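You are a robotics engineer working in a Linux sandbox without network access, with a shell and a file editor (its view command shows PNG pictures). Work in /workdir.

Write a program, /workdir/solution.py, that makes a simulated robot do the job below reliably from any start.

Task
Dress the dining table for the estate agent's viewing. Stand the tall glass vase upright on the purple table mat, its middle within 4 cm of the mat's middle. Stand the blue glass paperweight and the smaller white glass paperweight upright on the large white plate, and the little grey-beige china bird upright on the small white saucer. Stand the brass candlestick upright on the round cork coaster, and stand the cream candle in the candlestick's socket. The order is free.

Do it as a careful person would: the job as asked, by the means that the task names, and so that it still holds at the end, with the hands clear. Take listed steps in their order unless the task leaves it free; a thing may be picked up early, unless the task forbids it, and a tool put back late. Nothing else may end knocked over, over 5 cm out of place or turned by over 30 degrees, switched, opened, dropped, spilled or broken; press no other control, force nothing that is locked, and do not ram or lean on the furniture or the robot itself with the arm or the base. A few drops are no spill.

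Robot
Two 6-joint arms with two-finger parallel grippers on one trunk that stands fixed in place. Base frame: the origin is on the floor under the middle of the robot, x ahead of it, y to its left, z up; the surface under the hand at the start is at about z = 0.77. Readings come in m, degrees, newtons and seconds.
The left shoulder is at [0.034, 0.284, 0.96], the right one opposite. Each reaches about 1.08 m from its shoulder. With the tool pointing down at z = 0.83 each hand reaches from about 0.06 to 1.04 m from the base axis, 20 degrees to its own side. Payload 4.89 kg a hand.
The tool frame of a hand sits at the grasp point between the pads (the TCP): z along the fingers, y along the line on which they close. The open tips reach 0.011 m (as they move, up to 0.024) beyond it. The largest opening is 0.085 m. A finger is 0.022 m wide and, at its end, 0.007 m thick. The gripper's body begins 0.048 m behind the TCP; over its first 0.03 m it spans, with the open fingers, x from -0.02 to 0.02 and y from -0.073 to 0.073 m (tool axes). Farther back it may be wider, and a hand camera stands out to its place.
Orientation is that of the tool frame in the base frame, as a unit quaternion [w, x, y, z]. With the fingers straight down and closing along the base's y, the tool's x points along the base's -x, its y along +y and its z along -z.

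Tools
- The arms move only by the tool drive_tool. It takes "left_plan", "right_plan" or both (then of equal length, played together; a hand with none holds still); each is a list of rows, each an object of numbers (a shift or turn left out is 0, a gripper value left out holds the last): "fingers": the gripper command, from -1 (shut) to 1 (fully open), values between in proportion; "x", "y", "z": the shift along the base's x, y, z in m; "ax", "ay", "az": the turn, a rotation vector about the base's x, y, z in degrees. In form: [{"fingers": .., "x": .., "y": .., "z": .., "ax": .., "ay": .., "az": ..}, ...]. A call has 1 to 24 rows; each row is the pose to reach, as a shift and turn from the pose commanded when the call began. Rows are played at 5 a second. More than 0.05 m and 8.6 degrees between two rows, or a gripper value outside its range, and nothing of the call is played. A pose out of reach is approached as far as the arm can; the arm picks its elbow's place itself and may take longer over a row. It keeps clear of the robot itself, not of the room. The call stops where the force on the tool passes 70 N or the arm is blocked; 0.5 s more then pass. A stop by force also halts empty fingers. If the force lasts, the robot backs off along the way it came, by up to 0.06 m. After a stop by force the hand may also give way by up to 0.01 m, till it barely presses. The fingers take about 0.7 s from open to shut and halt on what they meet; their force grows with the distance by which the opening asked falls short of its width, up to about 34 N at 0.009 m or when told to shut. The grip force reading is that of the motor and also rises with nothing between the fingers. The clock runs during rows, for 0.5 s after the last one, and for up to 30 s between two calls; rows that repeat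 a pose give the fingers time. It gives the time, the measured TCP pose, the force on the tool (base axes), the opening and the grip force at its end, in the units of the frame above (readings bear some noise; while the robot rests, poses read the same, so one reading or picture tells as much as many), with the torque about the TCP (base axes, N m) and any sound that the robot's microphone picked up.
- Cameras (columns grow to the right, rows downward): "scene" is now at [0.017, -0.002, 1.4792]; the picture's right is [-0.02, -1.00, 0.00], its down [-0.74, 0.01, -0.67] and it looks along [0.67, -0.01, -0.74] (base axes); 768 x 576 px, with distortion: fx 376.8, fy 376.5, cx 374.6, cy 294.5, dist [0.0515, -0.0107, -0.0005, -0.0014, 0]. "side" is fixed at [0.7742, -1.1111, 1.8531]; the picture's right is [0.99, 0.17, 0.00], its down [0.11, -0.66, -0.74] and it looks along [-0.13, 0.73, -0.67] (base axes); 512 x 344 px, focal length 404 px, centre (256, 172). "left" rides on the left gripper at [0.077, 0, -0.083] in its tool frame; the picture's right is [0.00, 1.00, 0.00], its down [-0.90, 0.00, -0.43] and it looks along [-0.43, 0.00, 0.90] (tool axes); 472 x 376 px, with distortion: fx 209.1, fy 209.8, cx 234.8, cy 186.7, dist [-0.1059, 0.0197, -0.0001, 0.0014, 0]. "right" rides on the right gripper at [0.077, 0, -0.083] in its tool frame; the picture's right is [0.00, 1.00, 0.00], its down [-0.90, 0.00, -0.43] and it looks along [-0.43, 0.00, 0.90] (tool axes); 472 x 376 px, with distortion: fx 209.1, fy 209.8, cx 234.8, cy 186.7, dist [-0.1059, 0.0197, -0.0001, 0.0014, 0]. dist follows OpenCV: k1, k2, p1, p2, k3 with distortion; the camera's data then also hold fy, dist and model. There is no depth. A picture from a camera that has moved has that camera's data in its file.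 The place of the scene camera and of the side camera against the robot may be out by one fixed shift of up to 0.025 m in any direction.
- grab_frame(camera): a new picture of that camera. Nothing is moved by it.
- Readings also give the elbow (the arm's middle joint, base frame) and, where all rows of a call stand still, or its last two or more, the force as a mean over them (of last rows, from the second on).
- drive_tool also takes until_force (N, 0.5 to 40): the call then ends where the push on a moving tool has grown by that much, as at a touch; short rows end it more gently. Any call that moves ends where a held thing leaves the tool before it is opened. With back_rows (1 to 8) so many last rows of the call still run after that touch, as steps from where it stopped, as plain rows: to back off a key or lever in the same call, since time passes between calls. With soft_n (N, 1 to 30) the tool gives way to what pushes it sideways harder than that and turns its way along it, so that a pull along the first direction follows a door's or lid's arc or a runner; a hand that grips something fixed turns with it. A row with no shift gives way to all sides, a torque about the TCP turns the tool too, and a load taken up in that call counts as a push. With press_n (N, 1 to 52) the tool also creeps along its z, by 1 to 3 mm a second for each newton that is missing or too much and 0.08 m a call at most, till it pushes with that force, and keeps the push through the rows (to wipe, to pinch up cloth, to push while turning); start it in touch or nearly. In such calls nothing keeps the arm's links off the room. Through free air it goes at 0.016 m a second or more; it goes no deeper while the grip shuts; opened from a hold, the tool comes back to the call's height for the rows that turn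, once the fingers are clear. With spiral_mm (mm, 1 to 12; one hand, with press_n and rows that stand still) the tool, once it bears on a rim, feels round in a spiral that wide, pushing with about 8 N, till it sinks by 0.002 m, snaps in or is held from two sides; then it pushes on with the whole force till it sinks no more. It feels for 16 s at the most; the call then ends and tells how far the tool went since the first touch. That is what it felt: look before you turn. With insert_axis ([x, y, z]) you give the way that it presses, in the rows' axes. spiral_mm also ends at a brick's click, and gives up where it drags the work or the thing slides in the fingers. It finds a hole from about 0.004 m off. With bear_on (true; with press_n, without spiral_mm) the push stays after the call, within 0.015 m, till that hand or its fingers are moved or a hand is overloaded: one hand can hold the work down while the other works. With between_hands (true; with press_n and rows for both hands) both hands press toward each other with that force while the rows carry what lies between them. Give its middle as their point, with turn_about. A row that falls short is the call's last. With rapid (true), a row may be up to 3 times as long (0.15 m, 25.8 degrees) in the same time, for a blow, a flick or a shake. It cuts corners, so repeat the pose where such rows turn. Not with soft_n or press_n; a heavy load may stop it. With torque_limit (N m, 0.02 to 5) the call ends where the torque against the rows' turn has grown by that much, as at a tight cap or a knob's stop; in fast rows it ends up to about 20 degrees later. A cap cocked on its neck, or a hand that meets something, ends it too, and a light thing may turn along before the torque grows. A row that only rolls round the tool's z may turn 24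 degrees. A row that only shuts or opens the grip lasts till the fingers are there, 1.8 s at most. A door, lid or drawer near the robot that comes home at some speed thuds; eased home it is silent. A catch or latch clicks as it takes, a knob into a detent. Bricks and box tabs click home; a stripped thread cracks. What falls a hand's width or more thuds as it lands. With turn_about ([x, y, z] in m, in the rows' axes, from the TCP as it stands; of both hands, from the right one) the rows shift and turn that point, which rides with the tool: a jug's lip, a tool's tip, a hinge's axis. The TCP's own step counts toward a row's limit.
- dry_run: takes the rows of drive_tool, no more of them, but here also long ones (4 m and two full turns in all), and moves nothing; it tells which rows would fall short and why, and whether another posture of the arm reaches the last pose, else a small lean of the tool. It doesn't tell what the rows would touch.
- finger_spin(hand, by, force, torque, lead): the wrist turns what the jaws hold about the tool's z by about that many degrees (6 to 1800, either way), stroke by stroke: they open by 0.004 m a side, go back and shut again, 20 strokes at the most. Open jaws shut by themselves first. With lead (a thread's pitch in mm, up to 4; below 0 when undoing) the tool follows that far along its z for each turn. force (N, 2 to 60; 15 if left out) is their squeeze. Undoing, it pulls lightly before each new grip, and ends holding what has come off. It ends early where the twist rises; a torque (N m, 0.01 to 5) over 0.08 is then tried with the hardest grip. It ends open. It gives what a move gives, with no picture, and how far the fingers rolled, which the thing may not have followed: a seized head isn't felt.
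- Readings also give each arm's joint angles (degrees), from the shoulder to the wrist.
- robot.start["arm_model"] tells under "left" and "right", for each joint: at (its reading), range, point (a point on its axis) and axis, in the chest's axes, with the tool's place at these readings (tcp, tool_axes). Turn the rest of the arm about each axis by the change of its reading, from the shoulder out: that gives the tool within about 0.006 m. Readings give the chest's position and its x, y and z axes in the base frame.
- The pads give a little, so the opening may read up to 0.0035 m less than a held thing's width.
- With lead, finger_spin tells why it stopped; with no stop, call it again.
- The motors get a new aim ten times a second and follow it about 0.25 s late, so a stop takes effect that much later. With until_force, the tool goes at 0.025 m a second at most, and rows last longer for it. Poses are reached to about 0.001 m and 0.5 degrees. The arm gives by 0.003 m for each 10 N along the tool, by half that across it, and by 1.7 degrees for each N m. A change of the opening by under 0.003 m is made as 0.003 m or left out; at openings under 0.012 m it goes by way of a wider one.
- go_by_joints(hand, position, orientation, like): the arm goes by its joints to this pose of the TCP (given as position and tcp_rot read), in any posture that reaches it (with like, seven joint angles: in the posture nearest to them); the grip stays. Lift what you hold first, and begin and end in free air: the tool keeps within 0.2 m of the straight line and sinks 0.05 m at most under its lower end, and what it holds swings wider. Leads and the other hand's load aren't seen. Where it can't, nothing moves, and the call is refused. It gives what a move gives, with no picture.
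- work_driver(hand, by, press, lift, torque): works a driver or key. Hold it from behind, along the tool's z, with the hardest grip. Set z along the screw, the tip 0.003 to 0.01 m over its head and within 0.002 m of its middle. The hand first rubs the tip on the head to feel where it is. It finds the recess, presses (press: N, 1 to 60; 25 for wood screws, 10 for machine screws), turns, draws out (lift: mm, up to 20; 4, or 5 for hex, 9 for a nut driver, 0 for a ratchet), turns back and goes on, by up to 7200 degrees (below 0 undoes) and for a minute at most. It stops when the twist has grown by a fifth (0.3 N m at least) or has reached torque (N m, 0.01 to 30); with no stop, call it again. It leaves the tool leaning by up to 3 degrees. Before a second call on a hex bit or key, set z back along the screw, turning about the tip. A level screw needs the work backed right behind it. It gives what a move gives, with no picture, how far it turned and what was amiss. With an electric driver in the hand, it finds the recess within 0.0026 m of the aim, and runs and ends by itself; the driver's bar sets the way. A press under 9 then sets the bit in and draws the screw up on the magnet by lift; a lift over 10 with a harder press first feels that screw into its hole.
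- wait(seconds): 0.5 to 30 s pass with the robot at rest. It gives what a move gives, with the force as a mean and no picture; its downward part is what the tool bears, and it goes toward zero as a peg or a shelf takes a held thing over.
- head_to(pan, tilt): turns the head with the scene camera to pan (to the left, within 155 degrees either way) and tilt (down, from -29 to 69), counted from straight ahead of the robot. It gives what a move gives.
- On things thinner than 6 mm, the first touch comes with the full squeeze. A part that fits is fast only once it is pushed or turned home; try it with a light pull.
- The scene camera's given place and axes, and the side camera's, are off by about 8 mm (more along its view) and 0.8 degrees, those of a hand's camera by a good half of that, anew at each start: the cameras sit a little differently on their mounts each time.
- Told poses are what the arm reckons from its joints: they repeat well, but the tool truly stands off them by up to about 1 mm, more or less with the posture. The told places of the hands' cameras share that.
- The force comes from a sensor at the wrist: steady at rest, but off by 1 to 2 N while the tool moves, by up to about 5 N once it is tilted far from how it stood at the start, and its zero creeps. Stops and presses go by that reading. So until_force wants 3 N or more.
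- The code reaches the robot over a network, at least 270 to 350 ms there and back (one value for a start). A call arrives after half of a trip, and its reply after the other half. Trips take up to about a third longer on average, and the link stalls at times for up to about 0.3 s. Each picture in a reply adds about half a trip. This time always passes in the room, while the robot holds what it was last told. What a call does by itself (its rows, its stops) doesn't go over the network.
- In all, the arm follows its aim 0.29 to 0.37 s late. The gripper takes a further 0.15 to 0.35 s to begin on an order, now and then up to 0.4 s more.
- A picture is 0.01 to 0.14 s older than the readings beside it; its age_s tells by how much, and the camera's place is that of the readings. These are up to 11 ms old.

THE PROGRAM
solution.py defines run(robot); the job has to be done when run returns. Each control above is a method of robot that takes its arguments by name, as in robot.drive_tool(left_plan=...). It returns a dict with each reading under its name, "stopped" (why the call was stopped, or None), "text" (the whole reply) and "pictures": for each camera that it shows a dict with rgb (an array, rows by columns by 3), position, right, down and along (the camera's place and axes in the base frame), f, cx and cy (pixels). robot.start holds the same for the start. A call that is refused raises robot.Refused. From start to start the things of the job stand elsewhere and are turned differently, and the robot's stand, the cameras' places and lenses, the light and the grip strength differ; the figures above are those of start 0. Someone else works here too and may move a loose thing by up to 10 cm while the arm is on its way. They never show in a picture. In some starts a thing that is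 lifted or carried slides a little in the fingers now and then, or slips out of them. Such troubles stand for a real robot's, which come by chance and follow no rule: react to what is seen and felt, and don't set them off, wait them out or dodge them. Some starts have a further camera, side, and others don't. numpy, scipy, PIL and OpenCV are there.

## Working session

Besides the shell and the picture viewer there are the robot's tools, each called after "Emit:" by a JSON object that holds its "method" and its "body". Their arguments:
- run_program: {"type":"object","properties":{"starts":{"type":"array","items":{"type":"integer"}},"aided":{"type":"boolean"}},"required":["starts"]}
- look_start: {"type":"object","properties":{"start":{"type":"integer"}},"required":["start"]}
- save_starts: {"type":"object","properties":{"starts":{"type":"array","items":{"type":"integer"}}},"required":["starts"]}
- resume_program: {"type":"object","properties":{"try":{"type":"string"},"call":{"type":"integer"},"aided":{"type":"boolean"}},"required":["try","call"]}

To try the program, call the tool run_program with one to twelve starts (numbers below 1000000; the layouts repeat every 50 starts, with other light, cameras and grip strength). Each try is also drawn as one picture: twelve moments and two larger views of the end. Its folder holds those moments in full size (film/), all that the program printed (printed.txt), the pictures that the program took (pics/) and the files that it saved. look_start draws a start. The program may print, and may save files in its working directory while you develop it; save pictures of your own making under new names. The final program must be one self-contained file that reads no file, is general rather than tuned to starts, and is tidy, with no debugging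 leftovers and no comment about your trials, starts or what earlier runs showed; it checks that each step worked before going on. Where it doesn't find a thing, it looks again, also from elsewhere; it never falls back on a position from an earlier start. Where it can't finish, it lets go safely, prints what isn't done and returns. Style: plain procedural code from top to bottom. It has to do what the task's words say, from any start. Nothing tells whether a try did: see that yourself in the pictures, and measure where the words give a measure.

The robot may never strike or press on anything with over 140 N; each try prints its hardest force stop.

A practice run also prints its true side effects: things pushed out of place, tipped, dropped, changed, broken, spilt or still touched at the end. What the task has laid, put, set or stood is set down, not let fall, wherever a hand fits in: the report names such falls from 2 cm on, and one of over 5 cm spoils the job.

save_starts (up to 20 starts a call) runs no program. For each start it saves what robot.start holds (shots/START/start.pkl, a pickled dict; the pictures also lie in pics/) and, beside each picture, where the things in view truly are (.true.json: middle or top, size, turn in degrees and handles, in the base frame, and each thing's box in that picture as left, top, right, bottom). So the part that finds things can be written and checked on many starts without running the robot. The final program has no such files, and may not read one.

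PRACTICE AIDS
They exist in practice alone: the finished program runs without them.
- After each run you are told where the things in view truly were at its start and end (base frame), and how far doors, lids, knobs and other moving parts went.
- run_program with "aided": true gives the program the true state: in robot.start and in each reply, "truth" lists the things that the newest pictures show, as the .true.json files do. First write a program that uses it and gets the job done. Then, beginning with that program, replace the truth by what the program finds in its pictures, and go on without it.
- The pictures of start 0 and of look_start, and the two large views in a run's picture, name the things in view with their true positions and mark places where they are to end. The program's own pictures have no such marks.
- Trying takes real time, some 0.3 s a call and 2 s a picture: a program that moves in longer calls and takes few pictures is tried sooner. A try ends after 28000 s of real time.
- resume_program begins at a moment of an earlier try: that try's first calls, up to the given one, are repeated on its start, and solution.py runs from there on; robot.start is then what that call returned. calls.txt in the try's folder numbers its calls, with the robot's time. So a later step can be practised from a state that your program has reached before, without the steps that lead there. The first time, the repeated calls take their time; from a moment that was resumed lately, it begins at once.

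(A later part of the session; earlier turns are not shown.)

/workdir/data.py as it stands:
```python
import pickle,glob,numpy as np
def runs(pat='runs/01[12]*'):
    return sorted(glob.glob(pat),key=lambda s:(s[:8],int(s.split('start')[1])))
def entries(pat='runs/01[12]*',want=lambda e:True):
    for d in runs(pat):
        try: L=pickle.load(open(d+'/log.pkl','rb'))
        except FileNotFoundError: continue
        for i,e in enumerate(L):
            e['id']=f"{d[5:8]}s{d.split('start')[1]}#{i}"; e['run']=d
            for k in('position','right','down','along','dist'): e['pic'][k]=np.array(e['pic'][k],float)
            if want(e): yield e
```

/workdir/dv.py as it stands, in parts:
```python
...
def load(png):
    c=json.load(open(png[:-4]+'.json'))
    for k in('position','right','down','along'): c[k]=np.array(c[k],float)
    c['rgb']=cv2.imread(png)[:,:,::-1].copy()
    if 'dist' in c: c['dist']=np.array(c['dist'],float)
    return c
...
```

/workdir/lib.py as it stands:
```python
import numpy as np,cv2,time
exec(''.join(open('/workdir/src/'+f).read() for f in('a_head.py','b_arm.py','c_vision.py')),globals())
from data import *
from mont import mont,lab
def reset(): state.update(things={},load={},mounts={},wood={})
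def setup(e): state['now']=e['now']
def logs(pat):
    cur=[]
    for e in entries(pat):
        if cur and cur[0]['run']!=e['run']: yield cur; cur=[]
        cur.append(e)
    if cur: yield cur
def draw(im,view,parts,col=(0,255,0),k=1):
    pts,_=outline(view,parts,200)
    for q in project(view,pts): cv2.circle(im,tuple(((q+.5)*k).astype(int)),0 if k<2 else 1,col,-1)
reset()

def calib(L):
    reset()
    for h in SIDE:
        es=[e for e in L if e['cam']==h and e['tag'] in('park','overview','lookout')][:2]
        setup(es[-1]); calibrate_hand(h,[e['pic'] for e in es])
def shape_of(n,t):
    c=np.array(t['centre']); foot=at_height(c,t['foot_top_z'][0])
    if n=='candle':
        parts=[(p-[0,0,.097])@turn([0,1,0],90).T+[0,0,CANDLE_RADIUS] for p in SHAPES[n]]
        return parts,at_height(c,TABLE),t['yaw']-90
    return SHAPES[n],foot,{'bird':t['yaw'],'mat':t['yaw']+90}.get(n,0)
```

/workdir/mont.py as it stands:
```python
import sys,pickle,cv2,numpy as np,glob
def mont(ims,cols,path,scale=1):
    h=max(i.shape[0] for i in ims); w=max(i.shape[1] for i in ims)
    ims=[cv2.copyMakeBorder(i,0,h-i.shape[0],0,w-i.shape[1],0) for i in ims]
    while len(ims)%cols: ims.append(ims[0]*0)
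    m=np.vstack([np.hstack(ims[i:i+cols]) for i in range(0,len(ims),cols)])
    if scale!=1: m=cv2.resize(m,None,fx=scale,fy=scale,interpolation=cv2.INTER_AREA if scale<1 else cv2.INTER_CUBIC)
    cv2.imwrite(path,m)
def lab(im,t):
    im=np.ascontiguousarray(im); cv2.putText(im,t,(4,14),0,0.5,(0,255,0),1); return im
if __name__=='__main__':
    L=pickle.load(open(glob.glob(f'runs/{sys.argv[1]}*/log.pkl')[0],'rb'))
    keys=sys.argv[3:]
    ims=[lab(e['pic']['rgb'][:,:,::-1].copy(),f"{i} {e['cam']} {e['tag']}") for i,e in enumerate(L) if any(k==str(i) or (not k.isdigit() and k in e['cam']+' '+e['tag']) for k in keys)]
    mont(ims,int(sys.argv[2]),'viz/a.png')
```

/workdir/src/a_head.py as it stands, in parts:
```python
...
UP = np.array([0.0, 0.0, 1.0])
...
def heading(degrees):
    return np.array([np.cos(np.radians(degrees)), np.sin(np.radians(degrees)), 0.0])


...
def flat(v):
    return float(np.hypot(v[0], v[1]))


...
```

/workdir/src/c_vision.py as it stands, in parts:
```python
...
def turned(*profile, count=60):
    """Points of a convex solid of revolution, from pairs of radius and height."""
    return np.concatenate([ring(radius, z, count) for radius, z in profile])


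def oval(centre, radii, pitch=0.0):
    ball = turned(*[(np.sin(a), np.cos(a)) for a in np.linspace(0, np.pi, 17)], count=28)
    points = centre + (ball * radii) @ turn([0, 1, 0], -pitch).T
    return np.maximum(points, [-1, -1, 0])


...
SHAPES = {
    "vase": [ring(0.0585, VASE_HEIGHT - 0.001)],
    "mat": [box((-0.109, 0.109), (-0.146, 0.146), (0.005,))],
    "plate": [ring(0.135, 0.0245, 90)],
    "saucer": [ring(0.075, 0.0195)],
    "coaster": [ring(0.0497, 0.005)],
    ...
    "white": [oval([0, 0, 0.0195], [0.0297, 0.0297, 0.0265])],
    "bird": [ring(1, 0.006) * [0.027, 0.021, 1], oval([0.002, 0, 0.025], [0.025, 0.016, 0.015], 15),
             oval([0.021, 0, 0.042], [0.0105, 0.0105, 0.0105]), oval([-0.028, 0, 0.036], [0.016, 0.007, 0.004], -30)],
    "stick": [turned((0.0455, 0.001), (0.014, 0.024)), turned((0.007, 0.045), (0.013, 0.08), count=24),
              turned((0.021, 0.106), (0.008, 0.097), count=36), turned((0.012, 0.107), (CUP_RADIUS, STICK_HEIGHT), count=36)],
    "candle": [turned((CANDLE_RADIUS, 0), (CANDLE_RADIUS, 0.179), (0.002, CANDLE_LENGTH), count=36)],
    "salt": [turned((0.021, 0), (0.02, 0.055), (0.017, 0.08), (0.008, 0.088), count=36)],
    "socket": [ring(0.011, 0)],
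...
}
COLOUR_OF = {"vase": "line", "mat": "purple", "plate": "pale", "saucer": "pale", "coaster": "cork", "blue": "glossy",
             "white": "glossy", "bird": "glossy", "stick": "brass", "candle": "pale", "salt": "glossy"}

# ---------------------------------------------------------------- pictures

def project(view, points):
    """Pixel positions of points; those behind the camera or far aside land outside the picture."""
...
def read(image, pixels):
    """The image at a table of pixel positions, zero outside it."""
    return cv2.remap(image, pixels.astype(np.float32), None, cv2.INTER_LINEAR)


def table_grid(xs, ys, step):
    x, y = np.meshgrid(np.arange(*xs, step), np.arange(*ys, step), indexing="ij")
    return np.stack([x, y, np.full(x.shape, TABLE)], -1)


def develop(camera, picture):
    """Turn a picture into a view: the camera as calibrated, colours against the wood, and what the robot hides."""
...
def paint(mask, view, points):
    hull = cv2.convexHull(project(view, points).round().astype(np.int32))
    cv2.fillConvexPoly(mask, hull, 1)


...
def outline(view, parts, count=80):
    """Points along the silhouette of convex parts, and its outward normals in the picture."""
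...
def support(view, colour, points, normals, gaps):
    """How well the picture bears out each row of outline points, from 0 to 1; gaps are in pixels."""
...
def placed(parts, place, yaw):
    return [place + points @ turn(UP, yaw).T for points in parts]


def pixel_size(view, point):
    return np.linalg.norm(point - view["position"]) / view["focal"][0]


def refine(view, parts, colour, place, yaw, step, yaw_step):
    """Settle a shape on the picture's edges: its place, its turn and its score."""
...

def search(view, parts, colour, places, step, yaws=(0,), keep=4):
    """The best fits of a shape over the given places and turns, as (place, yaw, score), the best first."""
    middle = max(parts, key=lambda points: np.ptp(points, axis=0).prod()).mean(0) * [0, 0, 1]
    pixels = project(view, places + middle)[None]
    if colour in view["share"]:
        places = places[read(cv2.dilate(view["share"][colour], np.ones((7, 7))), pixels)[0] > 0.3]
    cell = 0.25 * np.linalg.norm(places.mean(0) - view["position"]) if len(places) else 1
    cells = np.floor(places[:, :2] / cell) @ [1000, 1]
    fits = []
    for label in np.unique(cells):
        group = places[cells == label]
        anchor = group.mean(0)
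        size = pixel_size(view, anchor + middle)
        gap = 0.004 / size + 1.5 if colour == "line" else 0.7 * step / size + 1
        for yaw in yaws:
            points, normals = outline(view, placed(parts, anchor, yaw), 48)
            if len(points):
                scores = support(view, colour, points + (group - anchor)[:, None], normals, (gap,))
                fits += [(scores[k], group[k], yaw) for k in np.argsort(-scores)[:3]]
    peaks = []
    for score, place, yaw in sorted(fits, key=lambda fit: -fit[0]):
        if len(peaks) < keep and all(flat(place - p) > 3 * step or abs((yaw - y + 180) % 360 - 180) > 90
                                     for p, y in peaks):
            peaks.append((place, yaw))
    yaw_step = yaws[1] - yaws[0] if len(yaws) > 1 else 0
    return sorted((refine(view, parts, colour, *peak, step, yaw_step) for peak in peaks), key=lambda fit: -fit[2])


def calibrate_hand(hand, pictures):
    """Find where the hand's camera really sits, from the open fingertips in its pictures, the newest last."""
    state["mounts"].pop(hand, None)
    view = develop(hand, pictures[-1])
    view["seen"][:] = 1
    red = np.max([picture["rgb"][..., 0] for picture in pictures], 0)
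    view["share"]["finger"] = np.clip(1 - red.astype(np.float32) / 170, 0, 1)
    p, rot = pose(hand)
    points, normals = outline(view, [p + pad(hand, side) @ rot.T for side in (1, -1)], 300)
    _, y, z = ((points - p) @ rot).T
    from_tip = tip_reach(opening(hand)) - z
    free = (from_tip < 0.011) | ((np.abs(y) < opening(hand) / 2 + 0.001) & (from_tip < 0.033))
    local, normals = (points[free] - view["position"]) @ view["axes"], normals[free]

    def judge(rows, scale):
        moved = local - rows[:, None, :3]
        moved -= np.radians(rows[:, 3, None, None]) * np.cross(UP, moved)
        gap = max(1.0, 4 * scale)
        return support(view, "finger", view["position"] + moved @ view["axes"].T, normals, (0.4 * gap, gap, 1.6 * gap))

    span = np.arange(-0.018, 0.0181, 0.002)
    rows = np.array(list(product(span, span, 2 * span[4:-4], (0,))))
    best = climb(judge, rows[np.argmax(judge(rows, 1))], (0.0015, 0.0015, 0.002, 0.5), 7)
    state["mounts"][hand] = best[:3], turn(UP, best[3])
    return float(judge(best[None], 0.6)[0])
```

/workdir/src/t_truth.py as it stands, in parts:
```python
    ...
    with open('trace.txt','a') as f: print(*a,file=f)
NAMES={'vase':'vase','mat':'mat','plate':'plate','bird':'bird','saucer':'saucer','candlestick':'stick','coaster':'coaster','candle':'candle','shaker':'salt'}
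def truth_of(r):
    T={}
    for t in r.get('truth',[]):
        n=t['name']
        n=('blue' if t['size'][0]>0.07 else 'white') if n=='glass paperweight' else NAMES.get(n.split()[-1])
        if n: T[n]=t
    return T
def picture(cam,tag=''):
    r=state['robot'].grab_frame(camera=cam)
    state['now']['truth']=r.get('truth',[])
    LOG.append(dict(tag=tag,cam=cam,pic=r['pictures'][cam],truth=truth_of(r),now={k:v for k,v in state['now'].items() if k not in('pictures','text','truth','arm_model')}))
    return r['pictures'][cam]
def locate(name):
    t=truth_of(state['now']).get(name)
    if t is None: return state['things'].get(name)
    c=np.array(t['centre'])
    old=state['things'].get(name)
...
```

View /workdir/viz/a.png

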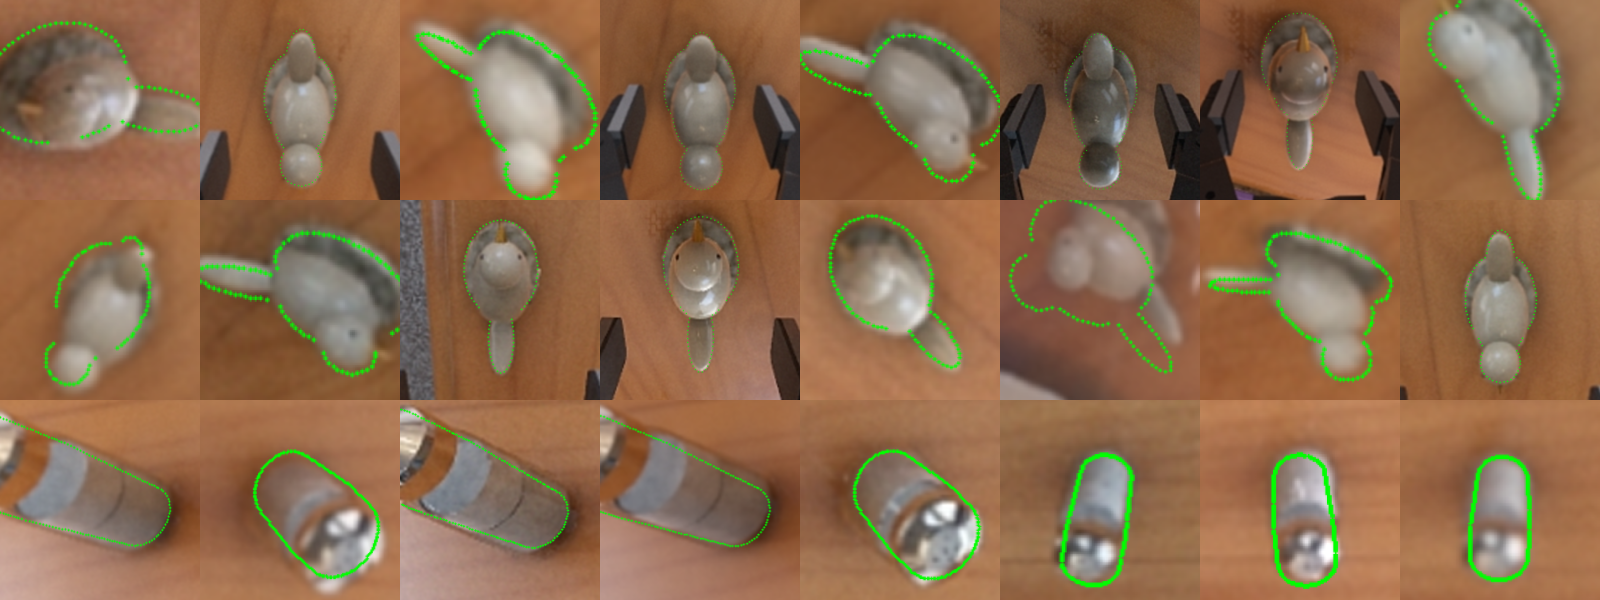

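```bash
cd /workdir; python3 - <<'E'
s=open('src/c_vision.py').read()
a=s.index('    "bird": [ring'); b=s.index('    "stick": [turned')
s=s[:a]+'''    "bird": [turned((1, 0), (1, 0.006)) * [0.0285, 0.021, 1], oval([0.0015, 0, 0.021], [0.024, 0.0155, 0.018], 15),
             oval([0.0185, 0, 0.0425], [0.0105] * 3), oval([-0.0305, 0, 0.028], [0.0195, 0.007, 0.003], -24)],
'''+s[b:]
s=s.replace("turned((0.021, 0), (0.02, 0.055), (0.017, 0.08), (0.008, 0.088), count=36)","turned((0.016, 0), (0.017, 0.055), (0.016, 0.08), (0.008, 0.088), count=36)")
a=s.index('COLOUR_OF = '); b=s.index('\n\n# ---------------------------------------------------------------- pictures')
s=s[:a]+'''# The colour that fills a thing, and the colour that its edge is told by.
LOOKS = {"vase": ("line", "line"), "mat": ("purple", "purple"), "plate": ("pale", "pale"), "saucer": ("pale", "pale"),
         "coaster": ("cork", "cork"), "blue": ("blue", "glossy"), "white": ("pale", "glossy"),
         "bird": ("pale", "glossy"), "stick": ("brass", "brass"), "candle": ("pale", "pale"), "salt": ("pale", "glossy")}
'''+s[b:]
a=s.index('def search('); b=s.index('def calibrate_hand')
s=s[:a]+'''def silhouette(view, parts):
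    mask = np.zeros(view["seen"].shape, np.uint8)
    for points in parts:
        paint(mask, view, points)
    return mask


def search(view, parts, looks, places, step, yaws=(0,), keep=4):
    """The best fits of a shape over the given places and turns, the best first."""
    fill, edge = looks
    middle = max(parts, key=lambda points: np.ptp(points, axis=0).prod()).mean(0) * UP
    if fill != "line":
        near_colour = cv2.dilate(view["share"][fill] * view["seen"], np.ones((7, 7)))
        places = places[read(near_colour, project(view, places + middle)[None])[0] > 0.3]
    if not len(places):
        return []
    cells = np.floor(places[:, :2] / (0.25 * np.linalg.norm(places.mean(0) - view["position"]))) @ [1000, 1]
    rough = []
    for label in np.unique(cells):
        group = places[cells == label]
        anchor = group.mean(0)
        size = pixel_size(view, anchor + middle)
        gap = 0.004 / size + 1.5 if edge == "line" else 0.7 * step / size + 1
        for yaw in yaws:
            points, normals = outline(view, placed(parts, anchor, yaw), 48)
            if len(points):
                scores = support(view, edge, points + (group - anchor)[:, None], normals, (gap,))
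                rough += [(scores[k], group[k], yaw) for k in np.argsort(-scores)[:3]]
    peaks, fits = [], []
    for _, place, yaw in sorted(rough, key=lambda fit: -fit[0]):
        if len(peaks) < keep and all(flat(place - p) > 0.03 or abs((yaw - y + 180) % 360 - 180) > 60 for p, y in peaks):
            peaks.append((place, yaw))
    for peak in peaks:
        place, yaw, score = refine(view, parts, edge, *peak, step, yaws[1] - yaws[0] if len(yaws) > 1 else 0)
        inside = (silhouette(view, placed(parts, place, yaw)) > 0) & (view["seen"] > 0)
        if fill != "line":
            score *= min(1, view["share"][fill][inside].sum() / (0.6 * inside.sum() + 1))
        fits.append({"place": place, "yaw": yaw, "score": score, "inside": inside})
    return sorted(fits, key=lambda fit: -fit["score"])


'''+s[b:]
s=s.replace('''    return cv2.remap(image, pixels.astype(np.float32), None, cv2.INTER_LINEAR)''','''    return cv2.remap(image, pixels.astype(np.float32), None, cv2.INTER_LINEAR)''')
open('src/c_vision.py','w').write(s)
s=open('lib.py').read()
s=s.replace("    return SHAPES[n],foot,{","    if n=='bird': foot=foot+.009*heading(t['yaw'])\n    return SHAPES[n],foot,{")
s+='''
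NAMES={'vase':'vase','mat':'mat','plate':'plate','bird':'bird','saucer':'saucer','candlestick':'stick','coaster':'coaster','candle':'candle','shaker':'salt'}
def named(ts):
    T={}
    for t in ts:
        n=t['name']; n=('blue' if t['size'][0]>0.07 else 'white') if n=='glass paperweight' else NAMES.get(n.split()[-1])
        if n: T[n]=t
    return T
def shots(cam,rng=range(60)):
    import json
    for s in rng:
        S=pickle.load(open(f'shots/{s}/start.pkl','rb'))
        pic=S['pictures'][cam]
        for k in('position','right','down','along','dist'):
            if k in pic: pic[k]=np.array(pic[k],float)
        yield dict(id=f'shot{s}',cam=cam,pic=pic,now=S,tag='start',truth=named(json.load(open(f'shots/{s}/pics/000_{cam}.true.json'))['things']))
'''
open('lib.py','w').write(s)
E
cat > t4.py <<'E'
from lib import *
import itertools,sys
res=[]
E=itertools.chain(entries(want=lambda e:e['tag']=='survey'),shots('scene',range(19,60)))
for j,e in enumerate(E):
    if j%2!=int(sys.argv[1]): continue
    reset(); setup(e); v=develop('scene',e['pic']); T=e['truth']
    G=table_grid((.3,.7),(-.4,.4),.005); uv=project(v,G); wood=(read(v['share']['wood'],uv)*read(v['seen'],uv)).sum(1)/(read(v['seen'],uv).sum(1)+1)
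    edge=G[np.argmax(wood>.5),0,0]
    for n in LOOKS:
        if n not in T: continue
        parts,foot,yaw=shape_of(n,T[n])
        step=.003 if n=='vase' else .008
        yaws={'bird':np.arange(0,360,30),'candle':np.arange(0,360,6),'mat':np.arange(-45,45,5)}.get(n,(0,))
        G=table_grid((edge+.02,1.15),(-.75,.75) if n!='vase' else (-.4,.4),step).reshape(-1,3)
        if n=='vase': G=G[::1]
        t=time.time(); F=[]
        for part in np.array_split(G,len(G)//30000+1): F+=search(v,parts,LOOKS[n],part,step,yaws,keep=6 if n in('bird','white','salt') else 4)
        t=time.time()-t
        hid=v['seen'][silhouette(v,placed(parts,foot,yaw))>0].mean()
        for f in F:
            who=min(T,key=lambda m:flat(np.array(T[m]['centre'])-f['place'])); d=flat(np.array(T[who]['centre'])-f['place'])
            right=flat(f['place']-foot)<.05
            res.append((e['id'],n,n if right else who if d<.05 else 'none',f['score'],hid,t,v['colour'][f['inside']].mean(0) if f['inside'].any() else np.zeros(3),f['place']-foot,(f['yaw']-yaw+180)%360-180))
pickle.dump(res,open(f'res{sys.argv[1]}.pkl','wb'))
E
time (python3 t4.py 0 & python3 t4.py 1; wait); cat > r4.py <<'E'
import pickle,numpy as np
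res=pickle.load(open('res0.pkl','rb'))+pickle.load(open('res1.pkl','rb'))
for n in dict.fromkeys(r[1] for r in res):
    R=[r for r in res if r[1]==n]; ids=dict.fromkeys(r[0] for r in R if r[4]>.9)
    own=[max([r for r in R if r[0]==i and r[2]==n],key=lambda r:r[3],default=(i,n,n,0,0,0,np.zeros(3),0,0)) for i in ids]
    s=np.array([r[3] for r in own]); oth={}
    for r in R:
        if r[2]!=n and r[3]>oth.get(r[2],(0,))[0]: oth[r[2]]=(round(r[3],2),r[0])
    print(n,len(ids),'own',np.percentile(s,[0,10,50]).round(2),own[s.argmin()][0],'t',round(np.mean([r[5] for r in R]),2),'others',sorted(oth.items(),key=lambda x:-x[1][0])[:3])
    if n in('white','bird','salt'): C=np.array([r[6] for r in own]); print('    colour',C.mean(0).round(3),C.std(0).round(3))
    if n in('bird','candle','mat'): print('    yaw err',np.sort(np.abs([r[8] for r in own])).round()[::-1][:14])
E
python3 r4.py
```

```text
vase 57 own [0.   0.21 0.32] shot49 t 0.34 others [('none', (0.46, 'shot44')), ('coaster', (0.3, 'shot47')), ('bird', (0.27, 'shot41'))]
mat 57 own [0.   0.57 0.66] shot49 t 0.15 others [('none', (0.69, 'shot49'))]
    yaw err [10.  8.  8.  8.  8.  7.  7.  7.  7.  7.  7.  7.  7.  6.]
plate 56 own [0.   0.8  0.99] shot31 t 0.04 others [('none', (0.99, 'shot31')), ('saucer', (0.37, 'shot35')), ('candle', (np.float64(0.02), 'shot52'))]
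saucer 51 own [0.   0.75 0.96] shot25 t 0.04 others [('none', (0.9, 'shot31')), ('plate', (0.33, 'shot48')), ('white', (np.float64(0.08), '012s7#2'))]
coaster 57 own [0.   0.95 0.96] shot49 t 0.04 others [('none', (0.96, 'shot49')), ('stick', (np.float64(0.03), 'shot35')), ('bird', (np.float64(0.03), '012s13#2'))]
blue 57 own [0.   0.54 0.61] shot49 t 0.02 others [('none', (np.float64(0.57), 'shot49')), ('salt', (np.float64(0.0), '012s14#2'))]
white 57 own [0.   0.78 0.9 ] shot49 t 0.05 others [('none', (0.94, 'shot49')), ('bird', (0.72, '012s8#2')), ('saucer', (0.58, 'shot34'))]
    colour [0.456 0.02  0.241] [0.062 0.006 0.045]
bird 57 own [0.   0.9  0.93] shot49 t 0.39 others [('none', (0.95, 'shot49')), ('salt', (0.73, 'shot56')), ('white', (0.68, 'shot57'))]
    colour [0.352 0.075 0.092] [0.051 0.012 0.046]
    yaw err [179.   7.   6.   5.   5.   4.   4.   4.   4.   4.   3.   3.   3.   3.]
stick 54 own [0.   0.79 0.87] shot49 t 0.09 others [('none', (0.94, 'shot49')), ('saucer', (np.float64(0.14), 'shot53')), ('candle', (np.float64(0.06), 'shot46'))]
candle 57 own [0.79 0.96 0.98] shot49 t 0.67 others [('none', (0.98, 'shot49'))]
    yaw err [3. 2. 2. 2. 1. 1. 1. 1. 1. 1. 1. 1. 1. 1.]
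salt 30 own [0.   0.84 0.88] shot25 t 0.06 others [('none', (0.87, 'shot25')), ('bird', (0.83, 'shot56')), ('vase', (np.float64(0.59), '012s8#2'))]
    colour [0.39  0.048 0.184] [0.073 0.009 0.043]
real	0m58.252s
user	1m54.143s
sys	0m0.613s
```

```bash
cd /workdir; python3 - <<'E'
from data import *
for e in entries(want=lambda e:e['tag'] in('spiral stick','loose stick','placed candle','touch stick') and 'candle' in e['truth']):
    if e['id'][3:6] in('s3#','s6#','s13','s16','s17','s9#'):
        t=e['truth']['candle']; s=e['truth']['stick']; print(e['id'],e['tag'],t['foot_top_z'],t['tilt'],s['foot_top_z'],s['tilt'],np.round((np.array(t['centre'])-s['centre'])[:2]*1000),e['now']['left_contact_force'])
S=[pickle.load(open(f'shots/{s}/start.pkl','rb')) for s in range(60)]
for h in('left','right'):
    P=np.array([s[h+'_position'] for s in S]); Q=np.array([s[h+'_tcp_rot'] for s in S]); print(h,P.min(0),P.max(0),Q.min(0),Q.max(0),min(s[h+'_gripper_width'] for s in S))
print(np.array([s['head pan, tilt'] for s in S]).min(0),np.array([s['head pan, tilt'] for s in S]).max(0),[s['chest position'] for s in S[:3]])
T=pickle.load(open('truth.pkl','rb')); out=[]
for s,t in T.items():
    a=np.array(t['vase']['centre'][:2]);b=np.array(t['mat']['centre'][:2]); P=a+np.linspace(0,1,50)[:,None]*(b-a)
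    out.append(min((np.linalg.norm(P-t[n]['centre'][:2],axis=1).min()-.061-r,n,s) for n,r in dict(white=.03,bird=.04,stick=.045,plate=.135,saucer=.075,blue=.038).items()))
print([(round(a,3),b,c) for a,b,c in sorted(out)[:8]])
E
```

```text
011s3#36 touch stick [0.915, 1.109] 1 [0.776, 0.915] 0 [0. 0.] [-1.0, -0.4, 0.7]
011s3#37 spiral stick [0.893, 1.088] 2 [0.776, 0.915] 0 [4. 0.] [-1.1, 0.5, 0.6]
011s3#38 loose stick [0.893, 1.088] 2 [0.776, 0.915] 0 [4. 0.] [-1.0, 0.4, 0.3]
011s3#39 placed candle [0.893, 1.088] 2 [0.776, 0.915] 0 [4. 0.] [-1.0, 0.7, 0.0]
011s6#36 touch stick [0.893, 1.087] 0 [0.776, 0.915] 0 [0. 0.] [-0.5, -0.8, 1.0]
011s6#37 loose stick [0.893, 1.087] 0 [0.776, 0.915] 0 [0. 0.] [-0.8, -0.7, 1.1]
011s6#38 placed candle [0.893, 1.087] 0 [0.776, 0.915] 0 [0. 0.] [-0.4, -0.3, 0.1]
012s9#42 touch stick [0.915, 1.109] 1 [0.776, 0.915] 0 [1. 0.] [0.9, -0.2, 2.3]
012s9#43 spiral stick [0.892, 1.086] 0 [0.776, 0.915] 0 [1. 0.] [0.4, -0.9, 2.2]
012s9#44 loose stick [0.892, 1.086] 0 [0.776, 0.915] 0 [0. 0.] [0.5, -0.6, 1.7]
012s9#45 placed candle [0.892, 1.086] 0 [0.776, 0.915] 0 [0. 0.] [0.8, -0.1, 1.2]
012s13#42 touch stick [0.893, 1.087] 1 [0.776, 0.915] 0 [2. 1.] [-0.4, 0.8, -0.4]
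012s13#43 loose stick [0.893, 1.087] 1 [0.776, 0.915] 0 [1. 0.] [-0.3, 0.7, 0.1]
012s13#44 placed candle [0.893, 1.087] 1 [0.776, 0.915] 0 [1. 0.] [0.3, 0.8, -1.0]
012s16#44 touch stick [0.914, 1.108] 0 [0.776, 0.915] 0 [ 0. -1.] [2.0, 1.8, -1.2]
012s16#45 spiral stick [0.891, 1.085] 2 [0.775, 0.916] 1 [-3.  3.] [2.6, -2.0, 5.9]
012s16#46 loose stick [0.89, 1.085] 2 [0.776, 0.915] 0 [-2.  1.] [2.0, 1.5, -0.8]
012s16#47 placed candle [0.89, 1.085] 2 [0.776, 0.915] 0 [-2.  1.] [1.6, 1.2, -1.4]
012s17#42 touch stick [0.915, 1.109] 0 [0.776, 0.915] 0 [ 2. -1.] [-0.3, -3.4, 1.5]
012s17#43 spiral stick [0.893, 1.087] 1 [0.776, 0.915] 0 [-2.  2.] [-0.2, -2.9, 1.4]
012s17#44 loose stick [0.893, 1.087] 1 [0.776, 0.915] 0 [-2.  2.] [0.0, -3.2, 0.7]
012s17#45 placed candle [0.893, 1.087] 1 [0.776, 0.915] 0 [-2.  2.] [1.1, -2.9, 0.5]
left [0.4531 0.1061 1.096 ] [0.6398 0.404  1.1966] [-0.001 -0.002  1.    -0.002] [0.001 0.002 1.    0.001] 0.085
right [ 0.4588 -0.3844  1.0937] [ 0.6558 -0.1199  1.2024] [-0.002 -0.002  1.    -0.002] [0.001 0.003 1.    0.001] 0.085
[-14.4  32.5] [ 7.6 50.1] [[-0.0, 0.0001, 0.96], [0.0, -0.0001, 0.9599], [-0.0, -0.0001, 0.9601]]
[(np.float64(0.018), 'stick', 33), (np.float64(0.021), 'bird', 27), (np.float64(0.021), 'white', 7), (np.float64(0.022), 'bird', 37), (np.float64(0.023), 'bird', 35), (np.float64(0.024), 'bird', 4), (np.float64(0.028), 'bird', 8), (np.float64(0.031), 'bird', 17)]
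```

```bash
cd /workdir; cat > t5.py <<'E'
from lib import *
ims=[]
for L in logs('runs/012_start1[0345]'):
    calib(L)
    for e in L:
        for n,sup in(('white','plate'),('bird','saucer')):
            if e['tag'] in('placed '+n,'end') and n in e['truth']:
                setup(e); v=develop(e['cam'],e['pic']); c=np.array(e['truth'][n]['centre']); uv=project(v,c); r=int((0.075 if e['cam']!='scene' else .1)/pixel_size(v,c))
                crop=lambda im:cv2.resize(cv2.getRectSubPix(im,(2*r,2*r),tuple(map(float,uv))),(150,150),interpolation=cv2.INTER_CUBIC)
                m=(silhouette(v,shape_of(sup,e['truth'][sup])[0] and placed(*shape_of(sup,e['truth'][sup])))>0)&(v['share']['pale']>.5)
                ref=np.median(v['colour'][m],0); D=cv2.GaussianBlur(v['colour']-ref,(0,0),1)
                g=lambda x:cv2.cvtColor(np.clip(128+x*128,0,255).astype(np.uint8),cv2.COLOR_GRAY2BGR)
                ims.append(np.vstack([crop(e['pic']['rgb'][:,:,::-1].copy()),crop(g(D[...,0]/.25)),crop(g(D[...,1]/.08)),crop(g(D[...,2]/.7))]))
mont(ims[:12],12,'viz/a.png')
E
python3 t5.py
```

```text
numpy/_core/fromnumeric.py:3860: RuntimeWarning: Mean of empty slice.
  return _methods._mean(a, axis=axis, dtype=dtype,
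numpy/_core/_methods.py:136: RuntimeWarning: invalid value encountered in divide
  ret = um.true_divide(
/workdir/t5.py:12: RuntimeWarning: invalid value encountered in cast
  g=lambda x:cv2.cvtColor(np.clip(128+x*128,0,255).astype(np.uint8),cv2.COLOR_GRAY2BGR)
```

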